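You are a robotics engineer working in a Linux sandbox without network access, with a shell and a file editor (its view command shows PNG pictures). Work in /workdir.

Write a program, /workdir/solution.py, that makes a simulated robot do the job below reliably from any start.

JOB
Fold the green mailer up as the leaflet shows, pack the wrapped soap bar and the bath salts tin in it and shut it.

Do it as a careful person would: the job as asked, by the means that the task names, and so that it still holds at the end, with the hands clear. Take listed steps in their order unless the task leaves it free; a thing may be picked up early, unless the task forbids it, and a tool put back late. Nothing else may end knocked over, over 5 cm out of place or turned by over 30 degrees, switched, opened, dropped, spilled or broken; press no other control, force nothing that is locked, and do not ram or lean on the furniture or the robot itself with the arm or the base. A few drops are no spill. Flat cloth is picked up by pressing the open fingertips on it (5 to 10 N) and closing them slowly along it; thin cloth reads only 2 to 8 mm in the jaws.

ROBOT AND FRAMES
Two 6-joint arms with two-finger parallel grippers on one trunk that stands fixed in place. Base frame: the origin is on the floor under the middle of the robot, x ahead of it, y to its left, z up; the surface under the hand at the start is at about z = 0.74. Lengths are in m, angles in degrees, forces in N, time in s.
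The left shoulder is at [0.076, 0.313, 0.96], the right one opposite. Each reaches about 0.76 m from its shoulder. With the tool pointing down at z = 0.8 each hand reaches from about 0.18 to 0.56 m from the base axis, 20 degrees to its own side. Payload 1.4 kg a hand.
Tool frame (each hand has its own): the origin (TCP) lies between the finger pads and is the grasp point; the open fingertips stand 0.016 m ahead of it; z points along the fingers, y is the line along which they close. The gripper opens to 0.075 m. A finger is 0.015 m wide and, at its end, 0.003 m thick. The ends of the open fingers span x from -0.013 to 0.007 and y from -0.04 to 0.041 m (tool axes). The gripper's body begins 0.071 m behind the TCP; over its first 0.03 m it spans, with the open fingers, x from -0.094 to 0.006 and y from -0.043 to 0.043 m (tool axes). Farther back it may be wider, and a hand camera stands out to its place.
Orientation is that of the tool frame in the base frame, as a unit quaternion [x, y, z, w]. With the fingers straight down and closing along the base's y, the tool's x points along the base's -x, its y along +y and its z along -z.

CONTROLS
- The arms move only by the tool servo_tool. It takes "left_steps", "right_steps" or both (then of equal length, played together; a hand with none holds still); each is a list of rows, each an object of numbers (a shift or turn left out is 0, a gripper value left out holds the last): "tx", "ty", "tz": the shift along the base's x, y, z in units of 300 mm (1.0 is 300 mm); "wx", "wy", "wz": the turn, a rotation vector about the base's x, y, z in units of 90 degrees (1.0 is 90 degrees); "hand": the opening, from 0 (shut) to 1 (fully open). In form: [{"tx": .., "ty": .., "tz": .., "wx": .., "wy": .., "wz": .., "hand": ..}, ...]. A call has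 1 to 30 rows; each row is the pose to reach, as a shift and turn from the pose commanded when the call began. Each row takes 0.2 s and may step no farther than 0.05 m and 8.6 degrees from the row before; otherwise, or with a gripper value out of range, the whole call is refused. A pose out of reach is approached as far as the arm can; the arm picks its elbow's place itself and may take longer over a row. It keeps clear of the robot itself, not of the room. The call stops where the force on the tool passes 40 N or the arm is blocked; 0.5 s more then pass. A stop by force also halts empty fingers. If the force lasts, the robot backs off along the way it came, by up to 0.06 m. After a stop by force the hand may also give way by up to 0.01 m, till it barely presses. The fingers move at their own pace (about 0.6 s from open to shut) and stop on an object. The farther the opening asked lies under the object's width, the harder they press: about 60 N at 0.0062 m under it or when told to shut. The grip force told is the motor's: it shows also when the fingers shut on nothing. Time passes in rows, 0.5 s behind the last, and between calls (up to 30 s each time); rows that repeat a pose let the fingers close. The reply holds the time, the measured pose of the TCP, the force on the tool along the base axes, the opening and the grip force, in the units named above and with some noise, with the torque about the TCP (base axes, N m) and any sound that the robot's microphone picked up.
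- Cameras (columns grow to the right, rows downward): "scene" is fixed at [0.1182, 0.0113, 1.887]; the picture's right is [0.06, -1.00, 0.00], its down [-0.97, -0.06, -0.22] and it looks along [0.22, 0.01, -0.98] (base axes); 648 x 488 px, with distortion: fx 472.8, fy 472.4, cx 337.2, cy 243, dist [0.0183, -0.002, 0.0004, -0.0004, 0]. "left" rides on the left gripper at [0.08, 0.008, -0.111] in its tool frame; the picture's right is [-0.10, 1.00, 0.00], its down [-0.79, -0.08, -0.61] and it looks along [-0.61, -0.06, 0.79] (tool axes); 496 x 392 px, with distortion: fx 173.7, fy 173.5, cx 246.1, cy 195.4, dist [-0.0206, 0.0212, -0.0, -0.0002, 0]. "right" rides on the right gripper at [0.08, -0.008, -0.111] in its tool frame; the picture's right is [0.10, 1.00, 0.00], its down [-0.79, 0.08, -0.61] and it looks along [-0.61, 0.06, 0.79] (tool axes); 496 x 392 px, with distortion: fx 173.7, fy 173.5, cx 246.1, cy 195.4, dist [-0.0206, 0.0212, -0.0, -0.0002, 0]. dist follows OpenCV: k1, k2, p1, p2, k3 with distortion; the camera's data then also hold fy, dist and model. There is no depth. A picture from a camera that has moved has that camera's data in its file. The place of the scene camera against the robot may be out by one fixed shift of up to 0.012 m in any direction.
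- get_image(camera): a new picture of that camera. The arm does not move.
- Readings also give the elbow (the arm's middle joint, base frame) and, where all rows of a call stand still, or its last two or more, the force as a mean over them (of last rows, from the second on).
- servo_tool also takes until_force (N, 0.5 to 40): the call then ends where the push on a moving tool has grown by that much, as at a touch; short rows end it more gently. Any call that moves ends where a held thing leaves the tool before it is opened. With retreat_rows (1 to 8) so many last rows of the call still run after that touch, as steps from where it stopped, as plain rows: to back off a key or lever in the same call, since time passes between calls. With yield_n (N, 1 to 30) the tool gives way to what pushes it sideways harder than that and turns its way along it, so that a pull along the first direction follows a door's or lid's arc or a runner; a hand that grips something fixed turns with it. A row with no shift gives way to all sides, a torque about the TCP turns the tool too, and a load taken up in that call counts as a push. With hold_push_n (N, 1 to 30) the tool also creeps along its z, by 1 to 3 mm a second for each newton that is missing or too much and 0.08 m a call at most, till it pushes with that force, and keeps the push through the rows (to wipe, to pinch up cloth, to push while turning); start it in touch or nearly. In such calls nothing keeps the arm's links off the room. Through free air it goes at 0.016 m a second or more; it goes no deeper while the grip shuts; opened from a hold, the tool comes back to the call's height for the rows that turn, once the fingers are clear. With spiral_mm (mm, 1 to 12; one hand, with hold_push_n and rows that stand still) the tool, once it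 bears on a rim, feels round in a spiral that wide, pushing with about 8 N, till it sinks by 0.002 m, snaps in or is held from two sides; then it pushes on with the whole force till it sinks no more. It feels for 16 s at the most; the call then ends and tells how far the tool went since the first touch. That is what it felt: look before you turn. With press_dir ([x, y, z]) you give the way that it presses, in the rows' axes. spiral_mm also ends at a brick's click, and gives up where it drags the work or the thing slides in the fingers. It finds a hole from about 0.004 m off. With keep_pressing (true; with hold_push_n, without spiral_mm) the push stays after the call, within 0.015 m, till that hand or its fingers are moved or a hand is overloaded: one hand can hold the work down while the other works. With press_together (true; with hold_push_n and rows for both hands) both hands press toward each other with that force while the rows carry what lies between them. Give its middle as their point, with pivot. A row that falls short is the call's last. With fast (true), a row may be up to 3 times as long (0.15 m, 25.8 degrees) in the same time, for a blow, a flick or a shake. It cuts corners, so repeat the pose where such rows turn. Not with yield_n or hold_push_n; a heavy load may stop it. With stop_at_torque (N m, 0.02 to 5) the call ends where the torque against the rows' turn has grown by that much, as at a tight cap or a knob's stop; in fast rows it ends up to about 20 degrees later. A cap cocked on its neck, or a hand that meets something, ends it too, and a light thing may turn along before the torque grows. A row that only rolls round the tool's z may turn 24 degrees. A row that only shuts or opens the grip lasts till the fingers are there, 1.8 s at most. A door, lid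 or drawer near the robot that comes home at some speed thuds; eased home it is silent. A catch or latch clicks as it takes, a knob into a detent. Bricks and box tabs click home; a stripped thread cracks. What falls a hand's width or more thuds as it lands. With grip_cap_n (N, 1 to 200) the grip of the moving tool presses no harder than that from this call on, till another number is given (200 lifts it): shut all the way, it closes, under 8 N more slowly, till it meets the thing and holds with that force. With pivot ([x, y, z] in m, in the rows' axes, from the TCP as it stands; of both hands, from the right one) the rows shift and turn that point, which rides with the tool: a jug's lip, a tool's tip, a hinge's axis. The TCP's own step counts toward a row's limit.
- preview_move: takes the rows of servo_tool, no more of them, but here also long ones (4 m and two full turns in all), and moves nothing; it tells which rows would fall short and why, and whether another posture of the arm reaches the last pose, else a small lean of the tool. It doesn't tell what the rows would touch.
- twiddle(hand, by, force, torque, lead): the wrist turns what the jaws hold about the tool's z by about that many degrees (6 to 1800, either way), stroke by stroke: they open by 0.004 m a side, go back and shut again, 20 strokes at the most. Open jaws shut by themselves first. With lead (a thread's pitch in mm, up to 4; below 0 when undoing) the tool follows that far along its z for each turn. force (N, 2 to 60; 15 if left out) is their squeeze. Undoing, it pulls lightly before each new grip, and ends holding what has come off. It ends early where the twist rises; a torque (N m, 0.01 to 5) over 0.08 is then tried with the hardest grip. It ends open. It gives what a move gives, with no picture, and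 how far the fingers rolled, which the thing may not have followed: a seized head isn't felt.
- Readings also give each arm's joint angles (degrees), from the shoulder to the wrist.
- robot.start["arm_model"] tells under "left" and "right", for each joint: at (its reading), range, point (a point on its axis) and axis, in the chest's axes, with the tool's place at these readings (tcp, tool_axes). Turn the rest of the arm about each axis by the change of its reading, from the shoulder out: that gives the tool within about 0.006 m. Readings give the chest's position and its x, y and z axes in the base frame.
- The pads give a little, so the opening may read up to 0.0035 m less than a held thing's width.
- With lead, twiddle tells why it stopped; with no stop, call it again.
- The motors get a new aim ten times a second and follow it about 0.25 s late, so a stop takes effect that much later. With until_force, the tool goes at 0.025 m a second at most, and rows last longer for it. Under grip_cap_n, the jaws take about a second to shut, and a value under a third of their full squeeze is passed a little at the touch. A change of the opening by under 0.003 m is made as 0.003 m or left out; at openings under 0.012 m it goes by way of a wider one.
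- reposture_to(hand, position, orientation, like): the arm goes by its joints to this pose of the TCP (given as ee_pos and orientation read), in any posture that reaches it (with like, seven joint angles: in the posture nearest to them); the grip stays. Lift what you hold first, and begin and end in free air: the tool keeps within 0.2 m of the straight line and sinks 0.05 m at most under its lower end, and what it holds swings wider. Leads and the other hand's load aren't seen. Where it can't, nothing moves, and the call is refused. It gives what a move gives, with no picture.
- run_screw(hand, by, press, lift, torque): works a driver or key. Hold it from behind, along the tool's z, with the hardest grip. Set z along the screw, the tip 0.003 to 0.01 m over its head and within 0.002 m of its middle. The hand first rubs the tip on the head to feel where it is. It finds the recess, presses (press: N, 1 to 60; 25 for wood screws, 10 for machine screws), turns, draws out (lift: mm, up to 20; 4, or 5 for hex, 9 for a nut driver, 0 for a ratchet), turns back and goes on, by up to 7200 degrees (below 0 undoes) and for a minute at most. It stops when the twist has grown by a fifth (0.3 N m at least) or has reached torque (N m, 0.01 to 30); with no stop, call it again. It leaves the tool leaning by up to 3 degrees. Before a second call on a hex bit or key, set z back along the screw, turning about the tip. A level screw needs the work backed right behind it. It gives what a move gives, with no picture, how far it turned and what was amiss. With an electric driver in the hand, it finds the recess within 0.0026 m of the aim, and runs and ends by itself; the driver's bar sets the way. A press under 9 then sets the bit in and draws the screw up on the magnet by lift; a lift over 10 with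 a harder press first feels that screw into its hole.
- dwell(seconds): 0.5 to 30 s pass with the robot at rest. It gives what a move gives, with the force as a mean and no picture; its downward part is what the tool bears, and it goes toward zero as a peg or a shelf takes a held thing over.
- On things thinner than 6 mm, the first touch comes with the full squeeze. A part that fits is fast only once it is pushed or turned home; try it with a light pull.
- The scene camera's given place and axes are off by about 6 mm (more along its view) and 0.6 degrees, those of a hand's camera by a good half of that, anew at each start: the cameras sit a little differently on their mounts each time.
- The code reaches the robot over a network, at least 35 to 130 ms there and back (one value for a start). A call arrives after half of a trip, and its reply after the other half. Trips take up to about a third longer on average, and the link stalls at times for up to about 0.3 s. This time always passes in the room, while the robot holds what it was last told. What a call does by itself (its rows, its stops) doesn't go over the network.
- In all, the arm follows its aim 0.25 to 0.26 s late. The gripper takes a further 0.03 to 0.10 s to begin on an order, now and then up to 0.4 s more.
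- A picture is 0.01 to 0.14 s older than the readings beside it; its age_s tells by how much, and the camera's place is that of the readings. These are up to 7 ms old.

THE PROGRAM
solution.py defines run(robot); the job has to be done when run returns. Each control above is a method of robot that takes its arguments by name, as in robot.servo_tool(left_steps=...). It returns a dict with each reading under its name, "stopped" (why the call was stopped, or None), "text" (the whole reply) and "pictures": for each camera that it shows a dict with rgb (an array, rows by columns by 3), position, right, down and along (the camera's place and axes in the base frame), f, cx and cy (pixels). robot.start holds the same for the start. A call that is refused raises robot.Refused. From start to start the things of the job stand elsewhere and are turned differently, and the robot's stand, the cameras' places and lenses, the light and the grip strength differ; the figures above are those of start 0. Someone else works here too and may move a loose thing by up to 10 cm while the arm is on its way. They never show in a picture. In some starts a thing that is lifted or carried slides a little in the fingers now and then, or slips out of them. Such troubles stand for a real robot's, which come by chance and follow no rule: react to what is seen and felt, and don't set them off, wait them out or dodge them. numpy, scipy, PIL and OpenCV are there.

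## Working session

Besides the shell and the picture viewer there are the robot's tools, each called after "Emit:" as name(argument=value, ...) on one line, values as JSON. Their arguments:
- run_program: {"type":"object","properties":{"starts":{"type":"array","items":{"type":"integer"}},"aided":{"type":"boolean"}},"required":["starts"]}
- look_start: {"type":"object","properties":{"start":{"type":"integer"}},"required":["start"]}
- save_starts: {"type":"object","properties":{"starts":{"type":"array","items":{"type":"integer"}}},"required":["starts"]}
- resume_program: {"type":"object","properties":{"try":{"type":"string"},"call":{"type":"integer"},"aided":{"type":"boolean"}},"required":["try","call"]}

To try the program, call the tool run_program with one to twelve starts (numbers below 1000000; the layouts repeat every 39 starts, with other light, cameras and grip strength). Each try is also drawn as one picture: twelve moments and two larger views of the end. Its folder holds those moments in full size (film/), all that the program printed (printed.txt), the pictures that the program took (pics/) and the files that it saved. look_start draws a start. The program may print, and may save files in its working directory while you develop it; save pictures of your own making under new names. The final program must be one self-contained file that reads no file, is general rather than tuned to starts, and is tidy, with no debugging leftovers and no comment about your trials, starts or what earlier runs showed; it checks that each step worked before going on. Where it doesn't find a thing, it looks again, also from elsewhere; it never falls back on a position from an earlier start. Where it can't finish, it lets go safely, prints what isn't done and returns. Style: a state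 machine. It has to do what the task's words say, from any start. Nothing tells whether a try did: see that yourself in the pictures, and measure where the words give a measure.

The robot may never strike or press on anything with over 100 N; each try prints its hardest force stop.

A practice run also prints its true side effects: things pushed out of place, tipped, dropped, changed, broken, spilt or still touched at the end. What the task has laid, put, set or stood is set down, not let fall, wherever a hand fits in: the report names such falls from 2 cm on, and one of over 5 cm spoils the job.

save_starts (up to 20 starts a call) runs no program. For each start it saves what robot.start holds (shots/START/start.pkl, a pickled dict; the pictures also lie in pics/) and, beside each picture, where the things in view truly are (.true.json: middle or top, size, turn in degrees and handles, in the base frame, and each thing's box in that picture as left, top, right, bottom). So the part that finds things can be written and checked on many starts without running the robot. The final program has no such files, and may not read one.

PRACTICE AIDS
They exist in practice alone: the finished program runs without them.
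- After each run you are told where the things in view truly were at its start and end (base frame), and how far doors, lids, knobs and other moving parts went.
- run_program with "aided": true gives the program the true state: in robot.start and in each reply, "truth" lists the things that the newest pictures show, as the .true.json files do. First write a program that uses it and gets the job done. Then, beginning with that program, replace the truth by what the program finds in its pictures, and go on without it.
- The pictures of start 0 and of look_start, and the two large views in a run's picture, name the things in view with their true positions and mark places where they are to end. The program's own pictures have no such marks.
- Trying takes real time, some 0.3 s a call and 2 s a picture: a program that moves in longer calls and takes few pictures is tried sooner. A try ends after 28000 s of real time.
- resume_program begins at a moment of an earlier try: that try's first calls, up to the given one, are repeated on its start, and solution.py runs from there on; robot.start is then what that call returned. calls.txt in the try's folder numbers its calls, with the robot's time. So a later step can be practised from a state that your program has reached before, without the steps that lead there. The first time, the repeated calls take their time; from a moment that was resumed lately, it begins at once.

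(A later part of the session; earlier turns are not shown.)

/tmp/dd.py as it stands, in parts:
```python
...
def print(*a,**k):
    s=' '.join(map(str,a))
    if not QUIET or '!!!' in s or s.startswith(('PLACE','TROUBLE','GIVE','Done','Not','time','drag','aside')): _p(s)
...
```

Emit:
run_program(starts=[8,0,2,4,6,12], aided=true)

```text
start 8: the program ran to its end; ended at 461 s after 261 calls; force stops 1, the hardest at 40 N; side effects: none; picture: runs/109_start8/film.png
truly, at the start (base frame, m): green mailer middle [0.437, -0.01, 0.741], turned -93.0 degrees; wrapped soap bar middle [0.572, 0.149, 0.749], turned -123.0 degrees; green mailer inside top [0.441, -0.011, 0.742], turned -93.0 degrees; bath salts tin middle [0.582, -0.338, 0.749], turned 94.0 degrees; green mailer left inner wall middle [0.447, 0.178, 0.741], turned to 0.0 degrees (shut 90.0, open 0.0); green mailer left wall top middle [0.445, 0.145, 0.741], turned to 0.0 degrees (shut 90.0, open 0.0); green mailer right inner wall middle [0.428, -0.198, 0.741], turned to 0.0 degrees (shut 90.0, open 0.0); green mailer left front ear middle [0.358, 0.107, 0.741], turned to -0.0 degrees (shut 90.0, open 0.0); green mailer left outer wall middle [0.443, 0.111, 0.741], turned to -0.0 degrees (shut 90.0, open 0.0); green mailer right wall top middle [0.43, -0.165, 0.741], turned to 0.0 degrees (shut 90.0, open 0.0)
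truly, at the end (base frame, m): green mailer middle [0.332, 0.027, 0.741], turned -89.0 degrees; wrapped soap bar middle [0.492, 0.475, 0.749], turned -173.0 degrees; green mailer inside top [0.336, 0.027, 0.742], turned -89.0 degrees; bath salts tin middle [0.384, -0.457, 0.749], turned 120.0 degrees; green mailer left inner wall middle [0.329, 0.215, 0.741], turned to 0.0 degrees (shut 90.0, open 0.0); green mailer left wall top middle [0.329, 0.182, 0.741], turned to -0.0 degrees (shut 90.0, open 0.0); green mailer right lid wing middle [0.454, -0.077, 0.838], turned to 0.2 degrees (shut 90.0, open 0.0); green mailer left front ear middle [0.245, 0.139, 0.747], turned to 0.0 degrees (shut 90.0, open 0.0); green mailer left lid wing middle [0.441, 0.13, 0.848], turned to 38.3 degrees (shut 90.0, open 0.0); green mailer right inner wall middle [0.335, -0.161, 0.741], turned to 0.1 degrees (shut 90.0, open 0.0); green mailer left outer wall middle [0.33, 0.149, 0.741], turned to 0.0 degrees (shut 90.0, open 0.0); green mailer left back ear middle [0.401, 0.141, 0.767], turned to -5.0 degrees (shut 90.0, open 0.0); green mailer right wall top middle [0.334, -0.128, 0.741], turned to -0.0 degrees (shut 90.0, open 0.0); green mailer right back ear middle [0.404, -0.085, 0.767], turned to -5.0 degrees (shut 90.0, open 0.0); green mailer right outer wall middle [0.334, -0.095, 0.741], turned to 0.0 degrees (shut 90.0, open 0.0); green mailer right front ear middle [0.249, -0.087, 0.747], turned to 0.0 degrees (shut 90.0, open 0.0)
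truly, parts that move: green mailer left inner wall turns from 90 (shut) to 0 (open) degrees: 0 at the start, 0 to 0.1 on the way, 0 at the end; green mailer left wall top turns from 90 (shut) to 0 (open) degrees: 0 at the start, -0.1 to 0 on the way, -0 at the end; green mailer right inner wall turns from 90 (shut) to 0 (open) degrees: 0 at the start, 0 to 0.1 on the way, 0.1 at the end; green mailer left front ear turns from 90 (shut) to 0 (open) degrees: -0 at the start, -0 to -0 on the way, 0 at the end; green mailer left outer wall turns from 90 (shut) to 0 (open) degrees: -0 at the start, -0 to 0.1 on the way, 0 at the end; green mailer right wall top turns from 90 (shut) to 0 (open) degrees: 0 at the start, -0.1 to 0 on the way, -0 at the end; green mailer right front ear turns from 90 (shut) to 0 (open) degrees: -0 at the start, -0 to -0 on the way, 0 at the end; green mailer right outer wall turns from 90 (shut) to 0 (open) degrees: -0 at the start, -0 to 0.1 on the way, 0 at the end
Not done: fold the back wall up, fold the front wall up, fold the left ears in, fold the right ears in, stand the front wall upright, stand the back wall upright, lift the right flap, roll the right wall in, lift the left flap, roll the left wall in, fold the tuck flap, fold the left wing, fold the right wing, pack the soap, pack the tin, crease the lid, shut the lid (it did not work in several tries).

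start 0: the program ran to its end; ended at 343 s after 195 calls; force stops 0; side effects: none; picture: runs/109_start0/film.png
truly, at the start (base frame, m): green mailer middle [0.327, 0.065, 0.741], turned -111.0 degrees; wrapped soap bar middle [0.525, 0.264, 0.749], turned 61.0 degrees; green mailer inside top [0.33, 0.063, 0.742], turned -111.0 degrees; bath salts tin middle [0.477, -0.225, 0.749], turned -148.0 degrees; green mailer right outer wall middle [0.284, -0.049, 0.741], turned to -0.0 degrees (shut 90.0, open 0.0); green mailer right wall top middle [0.272, -0.081, 0.741], turned to 0.0 degrees (shut 90.0, open 0.0); green mailer right inner wall middle [0.26, -0.111, 0.741], turned to 0.0 degrees (shut 90.0, open 0.0); green mailer right front ear middle [0.207, -0.011, 0.741], turned to -0.0 degrees (shut 90.0, open 0.0); green mailer right back ear middle [0.367, -0.071, 0.741], turned to 0.0 degrees (shut 90.0, open 0.0); green mailer front wall middle [0.245, 0.095, 0.741], turned to 0.0 degrees (shut 90.0, open 0.0); green mailer back wall middle [0.408, 0.034, 0.741], turned to -0.0 degrees (shut 90.0, open 0.0); green mailer right lid wing middle [0.452, -0.096, 0.741], turned to 0.0 degrees (shut 90.0, open 0.0); green mailer lid middle [0.488, 0.004, 0.741], turned to -0.0 degrees (shut 90.0, open 0.0); green mailer left outer wall middle [0.37, 0.179, 0.741], turned to -0.0 degrees (shut 90.0, open 0.0); green mailer left front ear middle [0.287, 0.201, 0.741], turned to -0.0 degrees (shut 90.0, open 0.0); green mailer left back ear middle [0.446, 0.141, 0.741], turned to 0.0 degrees (shut 90.0, open 0.0)
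truly, at the end (base frame, m): green mailer middle [0.383, 0.009, 0.741], turned -95.0 degrees; wrapped soap bar middle [0.489, 0.474, 0.749], turned 5.0 degrees; green mailer inside top [0.387, 0.009, 0.742], turned -95.0 degrees; bath salts tin middle [0.36, -0.461, 0.749], turned -137.0 degrees; green mailer right inner wall middle [0.365, -0.178, 0.741], turned to 0.1 degrees (shut 90.0, open 0.0); green mailer left inner wall middle [0.4, 0.197, 0.741], turned to -0.1 degrees (shut 90.0, open 0.0); green mailer right wall top middle [0.368, -0.145, 0.741], turned to 0.1 degrees (shut 90.0, open 0.0); green mailer left front ear middle [0.308, 0.13, 0.742], turned to 0.0 degrees (shut 90.0, open 0.0); green mailer left wall top middle [0.397, 0.164, 0.741], turned to -0.1 degrees (shut 90.0, open 0.0); green mailer right front ear middle [0.287, -0.095, 0.742], turned to 0.0 degrees (shut 90.0, open 0.0); green mailer right outer wall middle [0.371, -0.112, 0.741], turned to 0.0 degrees (shut 90.0, open 0.0); green mailer left outer wall middle [0.394, 0.131, 0.741], turned to 0.1 degrees (shut 90.0, open 0.0); green mailer right back ear middle [0.457, -0.111, 0.741], turned to 0.3 degrees (shut 90.0, open 0.0); green mailer left back ear middle [0.478, 0.114, 0.741], turned to 0.0 degrees (shut 90.0, open 0.0); green mailer front wall middle [0.297, 0.017, 0.742], turned to 1.1 degrees (shut 90.0, open 0.0); green mailer right lid wing middle [0.546, -0.112, 0.741], turned to 0.0 degrees (shut 90.0, open 0.0)
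truly, parts that move: green mailer right outer wall turns from 90 (shut) to 0 (open) degrees: -0 at the start, -0 to 0.1 on the way, 0 at the end; green mailer right wall top turns from 90 (shut) to 0 (open) degrees: 0 at the start, -0.1 to 0.1 on the way, 0.1 at the end; green mailer right inner wall turns from 90 (shut) to 0 (open) degrees: 0 at the start, 0 to 0.1 on the way, 0.1 at the end; green mailer right front ear turns from 90 (shut) to 0 (open) degrees: -0 at the start, -0 to -0 on the way, 0 at the end; green mailer right back ear turns from 90 (shut) to 0 (open) degrees: 0 at the start, 0 to 0.3 on the way, 0.3 at the end; green mailer front wall turns from 90 (shut) to 0 (open) degrees: 0 at the start, 0 to 2.6 on the way, 1.1 at the end; green mailer back wall turns from 90 (shut) to 0 (open) degrees: -0 at the start, -0 to -0 on the way, -0 at the end; green mailer right lid wing turns from 90 (shut) to 0 (open) degrees: 0 at the start, 0 to 0 on the way, 0 at the end
Not done: lift the front wall, lift the lid's wing, fold the back wall up, fold the front wall up, fold the left ears in, fold the right ears in, stand the front wall upright, stand the back wall upright, lift the right flap, roll the right wall in, lift the left flap, roll the left wall in, fold the tuck flap, fold the left wing, fold the right wing, pack the soap, pack the tin, crease the lid, shut the lid (it did not work in several tries).

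start 2: the program ran to its end; ended at 351 s after 187 calls; force stops 0; side effects: none; picture: runs/109_start2/film.png
truly, at the start (base frame, m): green mailer middle [0.414, 0.029, 0.741], turned -89.0 degrees; wrapped soap bar middle [0.535, 0.315, 0.749], turned -58.0 degrees; green mailer inside top [0.418, 0.029, 0.742], turned -89.0 degrees; bath salts tin middle [0.626, -0.187, 0.749], turned 180.0 degrees; green mailer left inner wall middle [0.411, 0.217, 0.741], turned to 0.0 degrees (shut 90.0, open 0.0); green mailer right inner wall middle [0.416, -0.159, 0.741], turned to 0.0 degrees (shut 90.0, open 0.0); green mailer left wall top middle [0.412, 0.184, 0.741], turned to 0.0 degrees (shut 90.0, open 0.0); green mailer right wall top middle [0.416, -0.127, 0.741], turned to 0.0 degrees (shut 90.0, open 0.0)
truly, at the end (base frame, m): green mailer middle [0.402, 0.006, 0.741], turned -93.0 degrees; wrapped soap bar middle [0.52, 0.464, 0.749], turned 4.0 degrees; green mailer inside top [0.406, 0.006, 0.742], turned -93.0 degrees; bath salts tin middle [0.367, -0.471, 0.749], turned -173.0 degrees; green mailer left inner wall middle [0.411, 0.194, 0.741], turned to -0.0 degrees (shut 90.0, open 0.0); green mailer right inner wall middle [0.393, -0.181, 0.741], turned to 0.1 degrees (shut 90.0, open 0.0); green mailer left wall top middle [0.409, 0.162, 0.741], turned to -0.0 degrees (shut 90.0, open 0.0); green mailer left front ear middle [0.322, 0.124, 0.741], turned to 0.0 degrees (shut 90.0, open 0.0); green mailer right wall top middle [0.394, -0.149, 0.741], turned to 0.0 degrees (shut 90.0, open 0.0); green mailer left outer wall middle [0.407, 0.128, 0.741], turned to 0.0 degrees (shut 90.0, open 0.0); green mailer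 right front ear middle [0.311, -0.103, 0.741], turned to 0.0 degrees (shut 90.0, open 0.0); green mailer right outer wall middle [0.396, -0.115, 0.741], turned to 0.0 degrees (shut 90.0, open 0.0); green mailer left back ear middle [0.492, 0.115, 0.741], turned to 0.1 degrees (shut 90.0, open 0.0); green mailer right back ear middle [0.481, -0.111, 0.741], turned to 0.2 degrees (shut 90.0, open 0.0); green mailer front wall middle [0.315, 0.011, 0.741], turned to 0.0 degrees (shut 90.0, open 0.0)
truly, parts that move: green mailer left inner wall turns from 90 (shut) to 0 (open) degrees: 0 at the start, 0 to 0.1 on the way, -0 at the end; green mailer right inner wall turns from 90 (shut) to 0 (open) degrees: 0 at the start, 0 to 0.1 on the way, 0.1 at the end; green mailer left wall top turns from 90 (shut) to 0 (open) degrees: 0 at the start, -0.1 to 0 on the way, -0 at the end; green mailer right wall top turns from 90 (shut) to 0 (open) degrees: 0 at the start, -0.1 to 0 on the way, 0 at the end; green mailer left front ear turns from 90 (shut) to 0 (open) degrees: -0 at the start, -0 to -0 on the way, 0 at the end; green mailer left outer wall turns from 90 (shut) to 0 (open) degrees: -0 at the start, -0 to 0.1 on the way, 0 at the end; green mailer right front ear turns from 90 (shut) to 0 (open) degrees: -0 at the start, -0 to -0 on the way, 0 at the end; green mailer right outer wall turns from 90 (shut) to 0 (open) degrees: -0 at the start, -0 to -0 on the way, 0 at the end
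Not done: lift the front wall, lift the lid's wing, fold the back wall up, fold the front wall up, fold the left ears in, fold the right ears in, stand the front wall upright, stand the back wall upright, lift the right flap, roll the right wall in, lift the left flap, roll the left wall in, fold the tuck flap, fold the left wing, fold the right wing, pack the soap, pack the tin, crease the lid, shut the lid (it did not work in several tries).

start 4: the program ran to its end; ended at 348 s after 196 calls; force stops 0; side effects: none; picture: runs/109_start4/film.png
truly, at the start (base frame, m): green mailer middle [0.322, -0.005, 0.741], turned -114.0 degrees; wrapped soap bar middle [0.584, 0.132, 0.749], turned 160.0 degrees; green mailer inside top [0.326, -0.006, 0.742], turned -114.0 degrees; bath salts tin middle [0.369, -0.355, 0.749], turned 149.0 degrees; green mailer right back ear middle [0.354, -0.143, 0.741], turned to 0.0 degrees (shut 90.0, open 0.0); green mailer right lid wing middle [0.438, -0.173, 0.741], turned to 0.0 degrees (shut 90.0, open 0.0); green mailer right wall top middle [0.259, -0.146, 0.741], turned to 0.0 degrees (shut 90.0, open 0.0); green mailer right outer wall middle [0.272, -0.116, 0.741], turned to -0.0 degrees (shut 90.0, open 0.0); green mailer right inner wall middle [0.245, -0.176, 0.741], turned to 0.0 degrees (shut 90.0, open 0.0); green mailer back wall middle [0.402, -0.041, 0.741], turned to -0.0 degrees (shut 90.0, open 0.0); green mailer lid middle [0.48, -0.076, 0.741], turned to -0.0 degrees (shut 90.0, open 0.0); green mailer right front ear middle [0.198, -0.073, 0.741], turned to -0.0 degrees (shut 90.0, open 0.0); green mailer tuck flap middle [0.555, -0.11, 0.741], turned to -0.0 degrees (shut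 90.0, open 0.0); green mailer front wall middle [0.244, 0.031, 0.741], turned to 0.0 degrees (shut 90.0, open 0.0); green mailer left back ear middle [0.447, 0.063, 0.741], turned to 0.0 degrees (shut 90.0, open 0.0); green mailer left lid wing middle [0.525, 0.02, 0.741], turned to 0.0 degrees (shut 90.0, open 0.0)
truly, at the end (base frame, m): green mailer middle [0.402, 0.005, 0.741], turned -96.0 degrees; wrapped soap bar middle [0.501, 0.472, 0.749], turned -173.0 degrees; green mailer inside top [0.406, 0.005, 0.742], turned -96.0 degrees; bath salts tin middle [0.378, -0.457, 0.749], turned -180.0 degrees; green mailer right inner wall middle [0.384, -0.182, 0.741], turned to 0.1 degrees (shut 90.0, open 0.0); green mailer left inner wall middle [0.421, 0.192, 0.741], turned to -0.0 degrees (shut 90.0, open 0.0); green mailer right wall top middle [0.387, -0.149, 0.741], turned to 0.1 degrees (shut 90.0, open 0.0); green mailer left front ear middle [0.329, 0.126, 0.741], turned to 0.0 degrees (shut 90.0, open 0.0); green mailer left wall top middle [0.418, 0.16, 0.741], turned to -0.1 degrees (shut 90.0, open 0.0); green mailer right front ear middle [0.306, -0.099, 0.741], turned to 0.0 degrees (shut 90.0, open 0.0); green mailer right outer wall middle [0.391, -0.116, 0.741], turned to 0.0 degrees (shut 90.0, open 0.0); green mailer left outer wall middle [0.414, 0.127, 0.741], turned to 0.1 degrees (shut 90.0, open 0.0); green mailer right back ear middle [0.476, -0.116, 0.741], turned to 0.2 degrees (shut 90.0, open 0.0); green mailer left back ear middle [0.498, 0.11, 0.741], turned to 0.0 degrees (shut 90.0, open 0.0); green mailer front wall middle [0.316, 0.014, 0.741], turned to 0.2 degrees (shut 90.0, open 0.0); leaflet middle [0.679, -0.397, 0.873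], turned -81.0 degrees
truly, parts that move: green mailer right back ear turns from 90 (shut) to 0 (open) degrees: 0 at the start, 0 to 0.2 on the way, 0.2 at the end; green mailer right lid wing turns from 90 (shut) to 0 (open) degrees: 0 at the start, 0 to 0 on the way, 0 at the end; green mailer right wall top turns from 90 (shut) to 0 (open) degrees: 0 at the start, -0.1 to 0.1 on the way, 0.1 at the end; green mailer right outer wall turns from 90 (shut) to 0 (open) degrees: -0 at the start, -0 to -0 on the way, 0 at the end; green mailer right inner wall turns from 90 (shut) to 0 (open) degrees: 0 at the start, 0 to 0.1 on the way, 0.1 at the end; green mailer back wall turns from 90 (shut) to 0 (open) degrees: -0 at the start, -0 to -0 on the way, 0 at the end; green mailer lid turns from 90 (shut) to 0 (open) degrees: -0 at the start, -0 to -0 on the way, -0 at the end; green mailer right front ear turns from 90 (shut) to 0 (open) degrees: -0 at the start, -0 to -0 on the way, 0 at the end
Not done: lift the front wall, lift the lid's wing, fold the back wall up, fold the front wall up, fold the left ears in, fold the right ears in, stand the front wall upright, stand the back wall upright, lift the right flap, roll the right wall in, lift the left flap, roll the left wall in, fold the tuck flap, fold the left wing, fold the right wing, pack the soap, pack the tin, crease the lid, shut the lid (it did not work in several tries).

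start 6: the program ran to its end; ended at 603 s after 327 calls; force stops 1, the hardest at 40 N; side effects: none; picture: runs/109_start6/film.png
truly, at the start (base frame, m): green mailer middle [0.448, -0.031, 0.741], turned -109.0 degrees; wrapped soap bar middle [0.534, 0.195, 0.75], turned -87.0 degrees; green mailer inside top [0.452, -0.032, 0.742], turned -109.0 degrees; bath salts tin middle [0.418, -0.371, 0.749], turned 61.0 degrees; green mailer right inner wall middle [0.388, -0.209, 0.741], turned to 0.0 degrees (shut 90.0, open 0.0); green mailer left inner wall middle [0.509, 0.147, 0.741], turned to -0.0 degrees (shut 90.0, open 0.0); green mailer right wall top middle [0.399, -0.178, 0.741], turned to 0.0 degrees (shut 90.0, open 0.0); green mailer left front ear middle [0.404, 0.104, 0.741], turned to -0.0 degrees (shut 90.0, open 0.0); pen pot middle [0.76, 0.5, 0.789], turned -90.0 degrees
truly, at the end (base frame, m): green mailer middle [0.347, 0.021, 0.741], turned -97.0 degrees; wrapped soap bar middle [0.515, 0.466, 0.749], turned 5.0 degrees; green mailer inside top [0.351, 0.021, 0.742], turned -97.0 degrees; bath salts tin middle [0.376, -0.467, 0.749], turned 92.0 degrees; green mailer left inner wall middle [0.369, 0.208, 0.741], turned to 0.0 degrees (shut 90.0, open 0.0); green mailer left wall top middle [0.365, 0.176, 0.741], turned to -0.0 degrees (shut 90.0, open 0.0); green mailer right inner wall middle [0.324, -0.165, 0.741], turned to 0.0 degrees (shut 90.0, open 0.0); green mailer left front ear middle [0.276, 0.144, 0.748], turned to 0.0 degrees (shut 90.0, open 0.0); green mailer left outer wall middle [0.361, 0.143, 0.741], turned to 0.0 degrees (shut 90.0, open 0.0); green mailer right wall top middle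 [0.328, -0.133, 0.741], turned to -0.0 degrees (shut 90.0, open 0.0); green mailer left lid wing middle [0.481, 0.106, 0.835], turned to 41.0 degrees (shut 90.0, open 0.0); green mailer left back ear middle [0.438, 0.124, 0.76], turned to 0.1 degrees (shut 90.0, open 0.0); green mailer right outer wall middle [0.332, -0.1, 0.741], turned to 0.0 degrees (shut 90.0, open 0.0); green mailer right lid wing middle [0.469, -0.1, 0.827], turned to 0.2 degrees (shut 90.0, open 0.0); green mailer right front ear middle [0.249, -0.081, 0.748], turned to 0.0 degrees (shut 90.0, open 0.0); green mailer right back ear middle [0.411, -0.1, 0.76], turned to 0.3 degrees (shut 90.0, open 0.0)
truly, parts that move: green mailer right inner wall turns from 90 (shut) to 0 (open) degrees: 0 at the start, 0 to 0.1 on the way, 0 at the end; green mailer left inner wall turns from 90 (shut) to 0 (open) degrees: -0 at the start, -0 to 0.1 on the way, 0 at the end; green mailer right wall top turns from 90 (shut) to 0 (open) degrees: 0 at the start, -0.1 to 0.1 on the way, -0 at the end; green mailer left front ear turns from 90 (shut) to 0 (open) degrees: -0 at the start, -0 to 0.1 on the way, 0 at the end; green mailer right outer wall turns from 90 (shut) to 0 (open) degrees: -0 at the start, -0 to 0.1 on the way, 0 at the end; green mailer right front ear turns from 90 (shut) to 0 (open) degrees: -0 at the start, -0 to -0 on the way, 0 at the end; green mailer right back ear turns from 90 (shut) to 0 (open) degrees: 0 at the start, 0 to 0.3 on the way, 0.3 at the end; green mailer left wall top turns from 90 (shut) to 0 (open) degrees: -0 at the start, -0.1 to -0 on the way, -0 at the end
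Not done: fold the back wall up, fold the front wall up, fold the left ears in, fold the right ears in, stand the front wall upright, stand the back wall upright, lift the right flap, roll the right wall in, lift the left flap, roll the left wall in, fold the tuck flap, fold the left wing, fold the right wing, pack the soap, pack the tin, crease the lid, shut the lid (it did not work in several tries).

start 12: the program ran to its end; ended at 932 s after 508 calls; force stops 0; side effects: none; picture: runs/109_start12/film.png
truly, at the start (base frame, m): green mailer middle [0.404, -0.074, 0.741], turned -128.0 degrees; wrapped soap bar middle [0.568, 0.067, 0.751], turned 30.0 degrees; green mailer inside top [0.407, -0.077, 0.742], turned -128.0 degrees; bath salts tin middle [0.5, -0.297, 0.751], turned -143.0 degrees; green mailer right inner wall middle [0.288, -0.223, 0.741], turned to -0.0 degrees (shut 90.0, open 0.0); green mailer right lid wing middle [0.476, -0.264, 0.741], turned to -0.0 degrees (shut 90.0, open 0.0); green mailer right wall top middle [0.308, -0.197, 0.741], turned to -0.0 degrees (shut 90.0, open 0.0); green mailer right back ear middle [0.402, -0.216, 0.741], turned to 0.0 degrees (shut 90.0, open 0.0); leaflet middle [0.69, -0.486, 0.873], turned -102.0 degrees; green mailer right outer wall middle [0.329, -0.17, 0.741], turned to -0.0 degrees (shut 90.0, open 0.0)
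truly, at the end (base frame, m): green mailer middle [0.375, 0.008, 0.741], turned -86.0 degrees; wrapped soap bar middle [0.495, 0.473, 0.749], turned 6.0 degrees; green mailer inside top [0.379, 0.009, 0.742], turned -86.0 degrees; bath salts tin middle [0.384, -0.467, 0.749], turned -123.0 degrees; green mailer left inner wall middle [0.363, 0.196, 0.741], turned to 0.0 degrees (shut 90.0, open 0.0); green mailer right wall top middle [0.384, -0.137, 0.774], turned to 49.7 degrees (shut 90.0, open 0.0); green mailer left wall top middle [0.365, 0.163, 0.741], turned to -0.0 degrees (shut 90.0, open 0.0); green mailer left lid wing middle [0.449, 0.117, 0.854], turned to 26.3 degrees (shut 90.0, open 0.0); green mailer left front ear middle [0.336, 0.097, 0.772], turned to 83.6 degrees (shut 90.0, open 0.0); green mailer left outer wall middle [0.367, 0.13, 0.741], turned to 0.0 degrees (shut 90.0, open 0.0); green mailer right inner wall middle [0.382, -0.11, 0.763], turned to 125.4 degrees (shut 90.0, open 0.0); green mailer right outer wall middle [0.382, -0.109, 0.756], turned to 29.1 degrees (shut 90.0, open 0.0); green mailer right front ear middle [0.347, -0.081, 0.772], turned to 92.8 degrees (shut 90.0, open 0.0); green mailer right lid wing middle [0.471, -0.092, 0.848], turned to 0.2 degrees (shut 90.0, open 0.0); green mailer left back ear middle [0.401, 0.099, 0.771], turned to 88.0 degrees (shut 90.0, open 0.0); green mailer right back ear middle [0.412, -0.077, 0.771], turned to 92.9 degrees (shut 90.0, open 0.0)
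truly, parts that move: green mailer right inner wall turns from 90 (shut) to 0 (open) degrees: -0 at the start, -0.3 to 128.7 on the way, 125.4 at the end; green mailer right lid wing turns from 90 (shut) to 0 (open) degrees: -0 at the start, -0 to 0.2 on the way, 0.2 at the end; green mailer right wall top turns from 90 (shut) to 0 (open) degrees: -0 at the start, -0.4 to 61.3 on the way, 49.7 at the end; green mailer right back ear turns from 90 (shut) to 0 (open) degrees: 0 at the start, -77.8 to 155.7 on the way, 92.9 at the end; green mailer right outer wall turns from 90 (shut) to 0 (open) degrees: -0 at the start, -0 to 90.4 on the way, 29.1 at the end; green mailer right front ear turns from 90 (shut) to 0 (open) degrees: -0 at the start, -45.4 to 167.7 on the way, 92.8 at the end; green mailer back wall turns from 90 (shut) to 0 (open) degrees: 0 at the start, -0.1 to 163.3 on the way, 89.7 at the end; green mailer lid turns from 90 (shut) to 0 (open) degrees: -0 at the start, -68 to 8.3 on the way, -35.9 at the end
Not done: roll the right wall in, stand the front wall upright, stand the back wall upright, lift the left flap, roll the left wall in, fold the tuck flap, fold the left wing, fold the right wing, pack the soap, pack the tin, crease the lid, shut the lid (it did not work in several tries).
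```

```bash
cd /workdir; cat > steps <<'EOF'
#!/usr/bin/env python3
"""steps run: one line per start with the steps tried"""
import sys,glob,re
for d in sorted(glob.glob(f'/workdir/runs/{sys.argv[1]}_start*')):
    o=[]
    for l in open(d+'/log.txt'):
        if l.startswith('STEP'):
            w=l[5:].split(); n=int(w[-1]); name=' '.join(x for x in w[:-1] if x not in('the','up','in','wall','upright','fold'))
            if n>1 and o and o[-1].startswith(name): o[-1]=f'{name} x{n}'
            else: o.append(name+(f' x{n}' if n>1 else ''))
        elif l.startswith('PLACE'): o.append('@'+','.join(re.findall(r'-?\d+\.?\d*',l)[i] for i in (0,1,3)))
        elif l.startswith(('TROUBLE','GIVE','Traceback')): o.append('!'+l.strip()[8:70])
        elif 'end' in l and l.startswith('SAVED'): o.append(l.split()[3])
    print(d.split('_')[-1],'|',' | '.join(o))
EOF
chmod +x steps; ./steps 109
```

```text
start0 | @0.38,0.,-86 | lift front x8 | !it did not work in several tries | t=343.1
start12 | @0.38,0.,-86 | lift front x8 | @0.332,0.025,-86 | lift lid's wing x2 | back | @0.38,0.,-86 | front | left ears | left ears | right ears | right ears | stand front | stand back | lift right flap x2 | roll right x3 | !it did not work in several tries | t=932.0
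start2 | @0.38,0.,-86 | lift front x8 | !it did not work in several tries | t=350.8
start4 | @0.38,0.,-86 | lift front x8 | !it did not work in several tries | t=348.2
start6 | @0.38,0.,-86 | lift front x5 | @0.332,0.025,-86 | !a move was stopped: stopped in row 11 (left hand): the force o | @0.332,0.025,-86 | lift lid's wing x3 | !the left hand cannot reach [0.519 0.141 0.835] | back x3 | !it did not work in several tries | t=602.5
start8 | @0.38,0.,-86 | lift front x4 | @0.332,0.025,-86 | lift lid's wing x2 | back | !a move was stopped: stopped in row 2 (right hand): the force o | back x3 | !it did not work in several tries | t=461.0
```

```bash
cd /workdir && ./steps 109 && cat src/g_job.py src/h_fold.py
```

```text
start0 | @0.38,0.,-86 | lift front x8 | !it did not work in several tries | t=343.1
start12 | @0.38,0.,-86 | lift front x8 | @0.332,0.025,-86 | lift lid's wing x2 | back | @0.38,0.,-86 | front | left ears | left ears | right ears | right ears | stand front | stand back | lift right flap x2 | roll right x3 | !it did not work in several tries | t=932.0
start2 | @0.38,0.,-86 | lift front x8 | !it did not work in several tries | t=350.8
start4 | @0.38,0.,-86 | lift front x8 | !it did not work in several tries | t=348.2
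start6 | @0.38,0.,-86 | lift front x5 | @0.332,0.025,-86 | !a move was stopped: stopped in row 11 (left hand): the force o | @0.332,0.025,-86 | lift lid's wing x3 | !the left hand cannot reach [0.519 0.141 0.835] | back x3 | !it did not work in several tries | t=602.5
start8 | @0.38,0.,-86 | lift front x4 | @0.332,0.025,-86 | lift lid's wing x2 | back | !a move was stopped: stopped in row 2 (right hand): the force o | back x3 | !it did not work in several tries | t=461.0
# ---------------------------------------------------------------- the job

LEFT, RIGHT = -1, 1
HAND = {LEFT: 'left', RIGHT: 'right'}
LETTER = {LEFT: 'L', RIGHT: 'R'}
EDGE_PUSHES = ((3, 4, 6), (2.5, 3.5, 7), (3.5, 4, 5), (2, 3, 6))        # the grip's and the arm's push (N), and the tilt
PINS = {'front': (14, 44, (54, -4, 50), 22), 'on lid': (45, 145, (30, 28, 80), 20), 'lid': (-12, -34, (28, 28, 90), 17), 'wall': (28, 24, (30, 8, 90), 20),
        'side': (48, -18, (8, 12, 0), 16), 'flap': (48, -22, (8, 12, 0), 22), 'wing': (40, -18, (15, 0, 90), 14)}
FRONT_PLAN = {10: (22, 6, 90, 40, -108), 45: (30, 16, 90, 40, -108), 90: (36, 25, 95, 42, -108),
              125: (42, 30, 105, 62, -106)}
FRONT_EAR_PLAN = {0: (20, 25, 90, 129, -72), 35: (25, 22, 90, 128, -80), 80: (50, 8, 80, 125, -92),
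                  150: (38, -12, 80, 122, -76)}
BACK_EAR_PLAN = {0: (60, 10, 0, 128, 90), 80: (45, 30, 0, 128, 99), 150: (25, 53, 0, 128, 79)}
BACK_WALL_PLAN = {8: (26, 36, 0.8), 55: (30, 24, 1.0), 140: (-50, 13, 2.5), 162: (-70, 10, 4.0)}
BACK_PLAN = {0: (74, 3, 0, 78, 86)}
ASTRIDE = (35, 26, 90)
DRAG_SPOTS = [(-190, -25), (190, -25), (-196, 15), (196, 15), (-115, -85), (115, -85), (-115, 85), (115, 85),
              (-110, 185), (110, 185), (0, 255), (0, 170), (0, 0), (0, -85)]
ASIDE_DEPTHS = {LEFT: (0.5, 0.45, 0.4), RIGHT: (0.37, 0.33, 0.29)}
ASIDE_HEADINGS = {LEFT: (5,), RIGHT: (20, 50, 80, -20)}
PACKED_AT = {'soap': (-20, 3, 90), 'tin': (38, 0, 180)}
LOOKOUTS = [(0.27, 0.36, 0.95, -25), (0.36, 0.36, 0.93, 25), (0.40, 0.25, 0.99, -20), (0.30, 0.22, 0.97, -80)]
HOME = Mailer.lying(0.38, 0.0, -86).pose
PLACES = sorted((Mailer.lying(0.38 + 0.012 * i, 0.025 * j, -86 + 4 * k).pose
                 for i in range(-5, 9) for j in range(-3, 8) for k in range(-6, 6)),
                key=lambda pose: gap(pose, HOME))
AMPLE = 10.0                  # slack beyond this is of no further use
SIDE_VIEWS = [(30, 5, 85), (10, 5, 70), (-10, 10, 50)]
FREE_DOUBT, PRESSED_DOUBT, SCENE_DOUBT = (0.0015, 0.4), (0.006, 2.0), (0.0015, 0.08)    # of a camera's pose: m, degrees
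CREASE = 0.8                  # a crease's stiffness, in N m per radian and metre
YIELD, SET = 15.0, 0.6        # a crease keeps about this share of what it is bent beyond this angle
CREASE_LENGTH = {name: np.ptp(OUTLINE[name] @ vec(*PANELS[name][2], 0)) for name in NAMES[1:]}


def steps(first, last, size):
    return np.linspace(first, last, max(1, int(np.ceil(abs(last - first) / size))) + 1)


def between(table, at):
    """The row of a table of rows by number, interpolated."""
    return [np.interp(at, list(table), column) for column in np.transpose(list(table.values()))]


def ear_name(s, wall):
    return f'ear{wall[0].upper()}{LETTER[s]}'


def hand_axes(yaw, out=0.0, roll=0.0):
    """Fingers down with the camera on the side opposite the heading yaw; out tilts them toward that heading."""
    return rz(yaw) @ ry(-out) @ rx(roll) @ DOWN


class Job:
    def __init__(self, robot):
        self.rig = Rig(robot)
        self.box = self.table = None
        self.things = {'soap': Thing('soap', LEFT, 0.046), 'tin': Thing('tin', RIGHT, 0.051)}
        self.pinned = None
        self.attempt = 0
        self.loose = set()                        # the creases that have been bent and can still give

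    def park_key(self, name, grip=None):
        side = self.rig.arms[name].side
        return Key((0.27, side * 0.36, 0.95), hand_axes(-side * 25), grip)

    def park(self, *names, grip=None):
        self.rig.move(speed=0.2, settle=1, **{name: self.park_key(name, grip) for name in names or SIDES})

    def survey(self):
        rig = self.rig
        self.park(grip=OPENING)
        views = [rig.look(name) for name in ('scene', *SIDES)]
        blank, score = search_blank(views)
        note('search', blank.pose.t, blank.yaw, score)
        shots = []
        for name in SIDES:
            side = rig.arms[name].side
            for x, y, z, yaw, out, roll in ((0.33, 0.10, 0.92, -20, 0, 0), (0.30, 0.02, 0.86, 10, 20, -15),
                                            (0.40, 0.02, 0.87, -50, 15, 15), (0.36, -0.03, 0.86, -90, 25, 0),
                                            (0.28, 0.04, 0.85, -100, -5, -15), (0.38, 0.12, 0.85, -110, 10, 25),
                                            (0.35, 0.14, 0.85, -45, -10, -10)):
                rig.move(speed=0.2, settle=2, **{name: Key((x, side * y, z), hand_axes(side * yaw, out, side * roll))})
                shots.append(rig.look(name))
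            self.park(name)
        self.box = calibrate(rig, blank, shots)
        scene = rig.look('scene')
        rig.gains = balance([*shots, scene], self.box)
        if locate_camera(scene, self.box, (16, 10, 5, 3, 3)) is not None:
            rig.scene_pose = scene.pose
        note('blank', self.box.pose.t, self.box.yaw, 'scene', scene.pose.minus(scene.told))
        views = [*shots, scene, *[rig.look(name) for name in SIDES]]
        for thing in self.things.values():
            if not thing.find(views):
                self.search(thing)
        self.table = Table(views, self.box, self.things.values())
        self.surveyed(views)

    def aside(self, thing):
        return np.linalg.norm(thing.pose.t - self.spot_for(thing)) < 0.04

    def see(self, pose=None, **angles):
        """Brings the mailer's model up to date from pictures.

        pose is where it has been slid to, and angles gives the expected angle and the range of each crease that has
        been worked on.  For those, the free hands also look from the side.
        """
        rig = self.rig
        self.loose |= set(angles)
        free = [s for s in HAND if not self.pinned or self.pinned[0] != s]
        sights = [Sight(rig.look(HAND[s]), FREE_DOUBT if s in free else PRESSED_DOUBT) for s in HAND]
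        above = Sight(rig.look('scene'), SCENE_DOUBT)
        lookouts = {}
        for s in free if angles else ():
            keys = (self.key(s, 180, y, 105, (32, front, twist)) for y, front, twist in SIDE_VIEWS)
            lookouts[HAND[s]] = next((key for key in keys if self.slack(s, key) > 4), self.ready(s))
        if lookouts:
            rig.move(speed=0.2, settle=2, **lookouts)
            sights += [Sight(rig.look(name), FREE_DOUBT) for name in lookouts]
            rig.move(speed=0.2, settle=0, **{HAND[s]: self.ready(s) for s in free})
        self.box, share = track([*sights, above], self.box, pose or self.box.pose, angles, self.loose)
        return share

    def withdraw(self):
        """Lets go, and takes both hands away along their fingers and upward."""
        self.pinned = None
        for s, name in HAND.items():
            here = self.rig.here(name)
            here.grip = min(OPENING, self.rig.width(name) + 0.016)
            back = self.backed(here, 0.05)
            high = self.raised(back, max(0.0, 0.9 - back.pose.t[2]))
            for keys in ([here, here, here], [back], [high], [self.park_key(name)]):
                try:
                    self.go(s, keys, speed=0.1)
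                except Trouble:
                    continue
            self.rig.realign(name)

    # ------------------------------------------------------------ hand poses about the mailer

    def axes(self, s, lean):
        """The axes of the hand on side s, for lean = (outward, toward the robot, twist).

        Upright and untwisted, the fingers close across the mailer's width and the camera is toward the robot;
        twisted by 90 degrees, the camera is on the hand's own side.
        """
        return self.box.pose.R @ rx(lean[1]) @ ry(s * lean[0]) @ rz(s * lean[2]) @ aim(-UP, (0, -1, 0))

    def key(self, s, x, y, z, lean, grip=0.0, **more):
        """A key at a place given in mm in the mailer's axes, with x counted toward the hand's own side."""
        return Key(self.box.at(s * x, y, z), self.axes(s, lean), grip, **more)

    def go(self, s, keys, **more):
        self.rig.move(**{HAND[s]: keys}, **more)

    def ready(self, s, grip=0.0):
        """Beside the mailer, with a good view of it."""
        return self.key(s, 190, -30, 110, (18, 5, 10), grip)

    @staticmethod
    def backed(key, by):
        """The key drawn back along the fingers."""
        return Key(key.pose(vec(0, 0, -by)), key.pose.R, key.grip)

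    @staticmethod
    def raised(key, by):
        return Key(key.pose.t + by * UP, key.pose.R, key.grip)

    def let_up(self, s):
        """The keys that take the pressing fingers off without dragging what they press on."""
        pose = self.rig.tip(HAND[s])
        return [Key(pose.t, pose.R, push=self.rig.keys[HAND[s]].push * UP / 3), Key(pose.t + 0.015 * UP, pose.R)]

    def over_pin(self, s, purpose):
        x, y, lean, _ = PINS[purpose]
        return self.key(s, max(x, 10) + 5, (y if y > 118 else min(y, 0)) - 12, 100, lean)

    def unpin(self, then=None):
        """Takes the hand that holds the mailer down away."""
        if self.pinned:
            (s, purpose), self.pinned = self.pinned, None
            self.go(s, [*self.let_up(s), self.over_pin(s, purpose), then or self.ready(s)], settle=0 if then else 1)

    def pin(self, s, purpose):
        """Holds the base down with the shut fingers of this hand, out of the way of the other one's work."""
        if self.pinned == (s, purpose):
            return
        x, y, lean, force = PINS[purpose]
        over = self.over_pin(s, purpose)
        self.unpin(over if self.pinned and self.pinned[0] == s else None)
        self.pinned = (s, purpose)
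        self.go(s, [over, self.key(s, x, y, 40, lean), self.key(s, x, y, 12, lean),
                    self.key(s, x, y, 3, lean, speed=0.04), self.key(s, x, y, 1, lean, push=-force * UP, wait=1)],
                squeeze=40)
        before = self.box.pose
        self.see()
        if gap(before, self.box.pose) > 0.012:
            raise Moved('the mailer had been moved')

    # ------------------------------------------------------------ folding

    def tip_up(self, s, panel, edge, lever, end):
        """Bends an edge, lever mm from its crease, up off the table to this angle.

        The open hand stands astride the edge.  Closing softly, its outer fingertip pushes on the edge with an even
        force, and so takes it along by friction.
        """
        box, opening = self.box, 0.066
        out = box.way(0, -1) if panel == 'front' else box.way(s, 0)
        start = box.at(s * edge[0], edge[1], 0, panel) * (1, 1, 0) + (TABLE + 0.002) * UP
        squeeze, push, tilt = EDGE_PUSHES[self.attempt % len(EDGE_PUSHES)]
        R = self.axes(s, (0, tilt, 90) if panel == 'front' else (tilt, 0, 0))
        across = R[:, 1] * np.sign(R[:, 1] @ out) * opening / 2

        def key(angle, grip=opening, push=0.0, down=0.0, gap=0.0, up=0.0, speed=0.04, wait=0):
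            place = start + ((gap - lever + lever * cos(angle)) * out + (lever * sin(angle) + up) * UP) / 1000
            return Key(place - across, R, grip, -push * out - down * UP, wait, speed)

        self.go(s, [key(0, gap=9, up=70, speed=None), key(0, gap=9, up=10, speed=0.1), key(0, gap=8), key(0, gap=8, down=3)])
        self.go(s, [*[key(0, push=k * push, down=3, wait=k > 0.9) for k in (0.3, 0.7, 1)], key(0, push=push, down=0.8, wait=1)])
        self.go(s, key(0, 0.03, push, 0.8, wait=6), squeeze=squeeze)
        rep(self, HAND[s], 'closed')
        self.go(s, [key(a, 0.03, push, speed=0.016) for a in steps(3, end, 3)])
        self.peek(s, 'tipped')
        self.go(s, [key(end, OPENING, wait=2, speed=0.1), key(end, gap=20, up=6, speed=0.1)], squeeze=40)
        self.go(s, [key(0, gap=5, up=90, speed=None), self.ready(s)])

    def on_face(self, s, panel, plan, angle, rest, gap=0.0, speed=0.06):
        """The key at which the shut fingers hold a panel at this angle by its outer face.

        plan gives, for some angles, the hand's lean and the point of the panel that the fingertips bear on.
        """
        bent = self.box.folded(**{panel: angle})
        *lean, x, y = between(plan, angle)
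        _, crease, axis, outline = PANELS[panel]
        lever = abs(np.cross((*axis, 0), mm(s * x, y, 0) - mm(*crease, 0))[2])
        sprung = np.clip(angle - rest, 0, YIELD + (1 - SET) * (angle - YIELD)) if angle > 0 else 0
        force = CREASE * CREASE_LENGTH[panel] * np.radians(sprung) / lever
        R = self.axes(s, lean)
        gap += bent.pierced(panel, Pose(bent.at(s * x, y, 0, panel), R)(FINGERS))
        return Key(bent.at(s * x, y, -gap, panel), R, 0.0, force * bent.way(0, 0, 1, panel), speed=speed)

    def press_over(self, s, panel, plan, start, end, hold, **others):
        """With the fingers behind a panel: folds it from start to end, holds it, and lets it spring back gently."""
        rest, sprung_to = self.box.angles[panel], SET * (end - YIELD) - 10
        self.go(s, [self.on_face(s, panel, plan, a, rest) for a in steps(start, end, 8)])
        self.rig.trim(HAND[s], self.box.folded(**{panel: end}).way(0, 0, 1, panel)[None])
        self.peek(s, f'pressed {panel} {end}')
        self.rig.wait(hold)
        back = [self.on_face(s, panel, plan, a, sprung_to + 22, speed=0.09) for a in steps(end, sprung_to, 10)]
        self.go(s, [*back, self.backed(back[-1], 0.07), self.ready(s)])
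        self.see(**{panel: (88, 30)}, **others)

    def fold(self, s, panel, plan, end, hold, **others):
        """Reaches behind a panel that stands off the table and folds it to this angle."""
        rest = self.box.angles[panel]
        behind = self.on_face(s, panel, plan, rest - 6, rest, gap=8)
        start = self.raised(behind, 0.07) if behind.pose.R[2, 2] < -0.7 else self.backed(behind, 0.045)
        self.go(s, [start, behind], settle=0)
        self.press_over(s, panel, plan, rest - 6, end, hold, **others)
```

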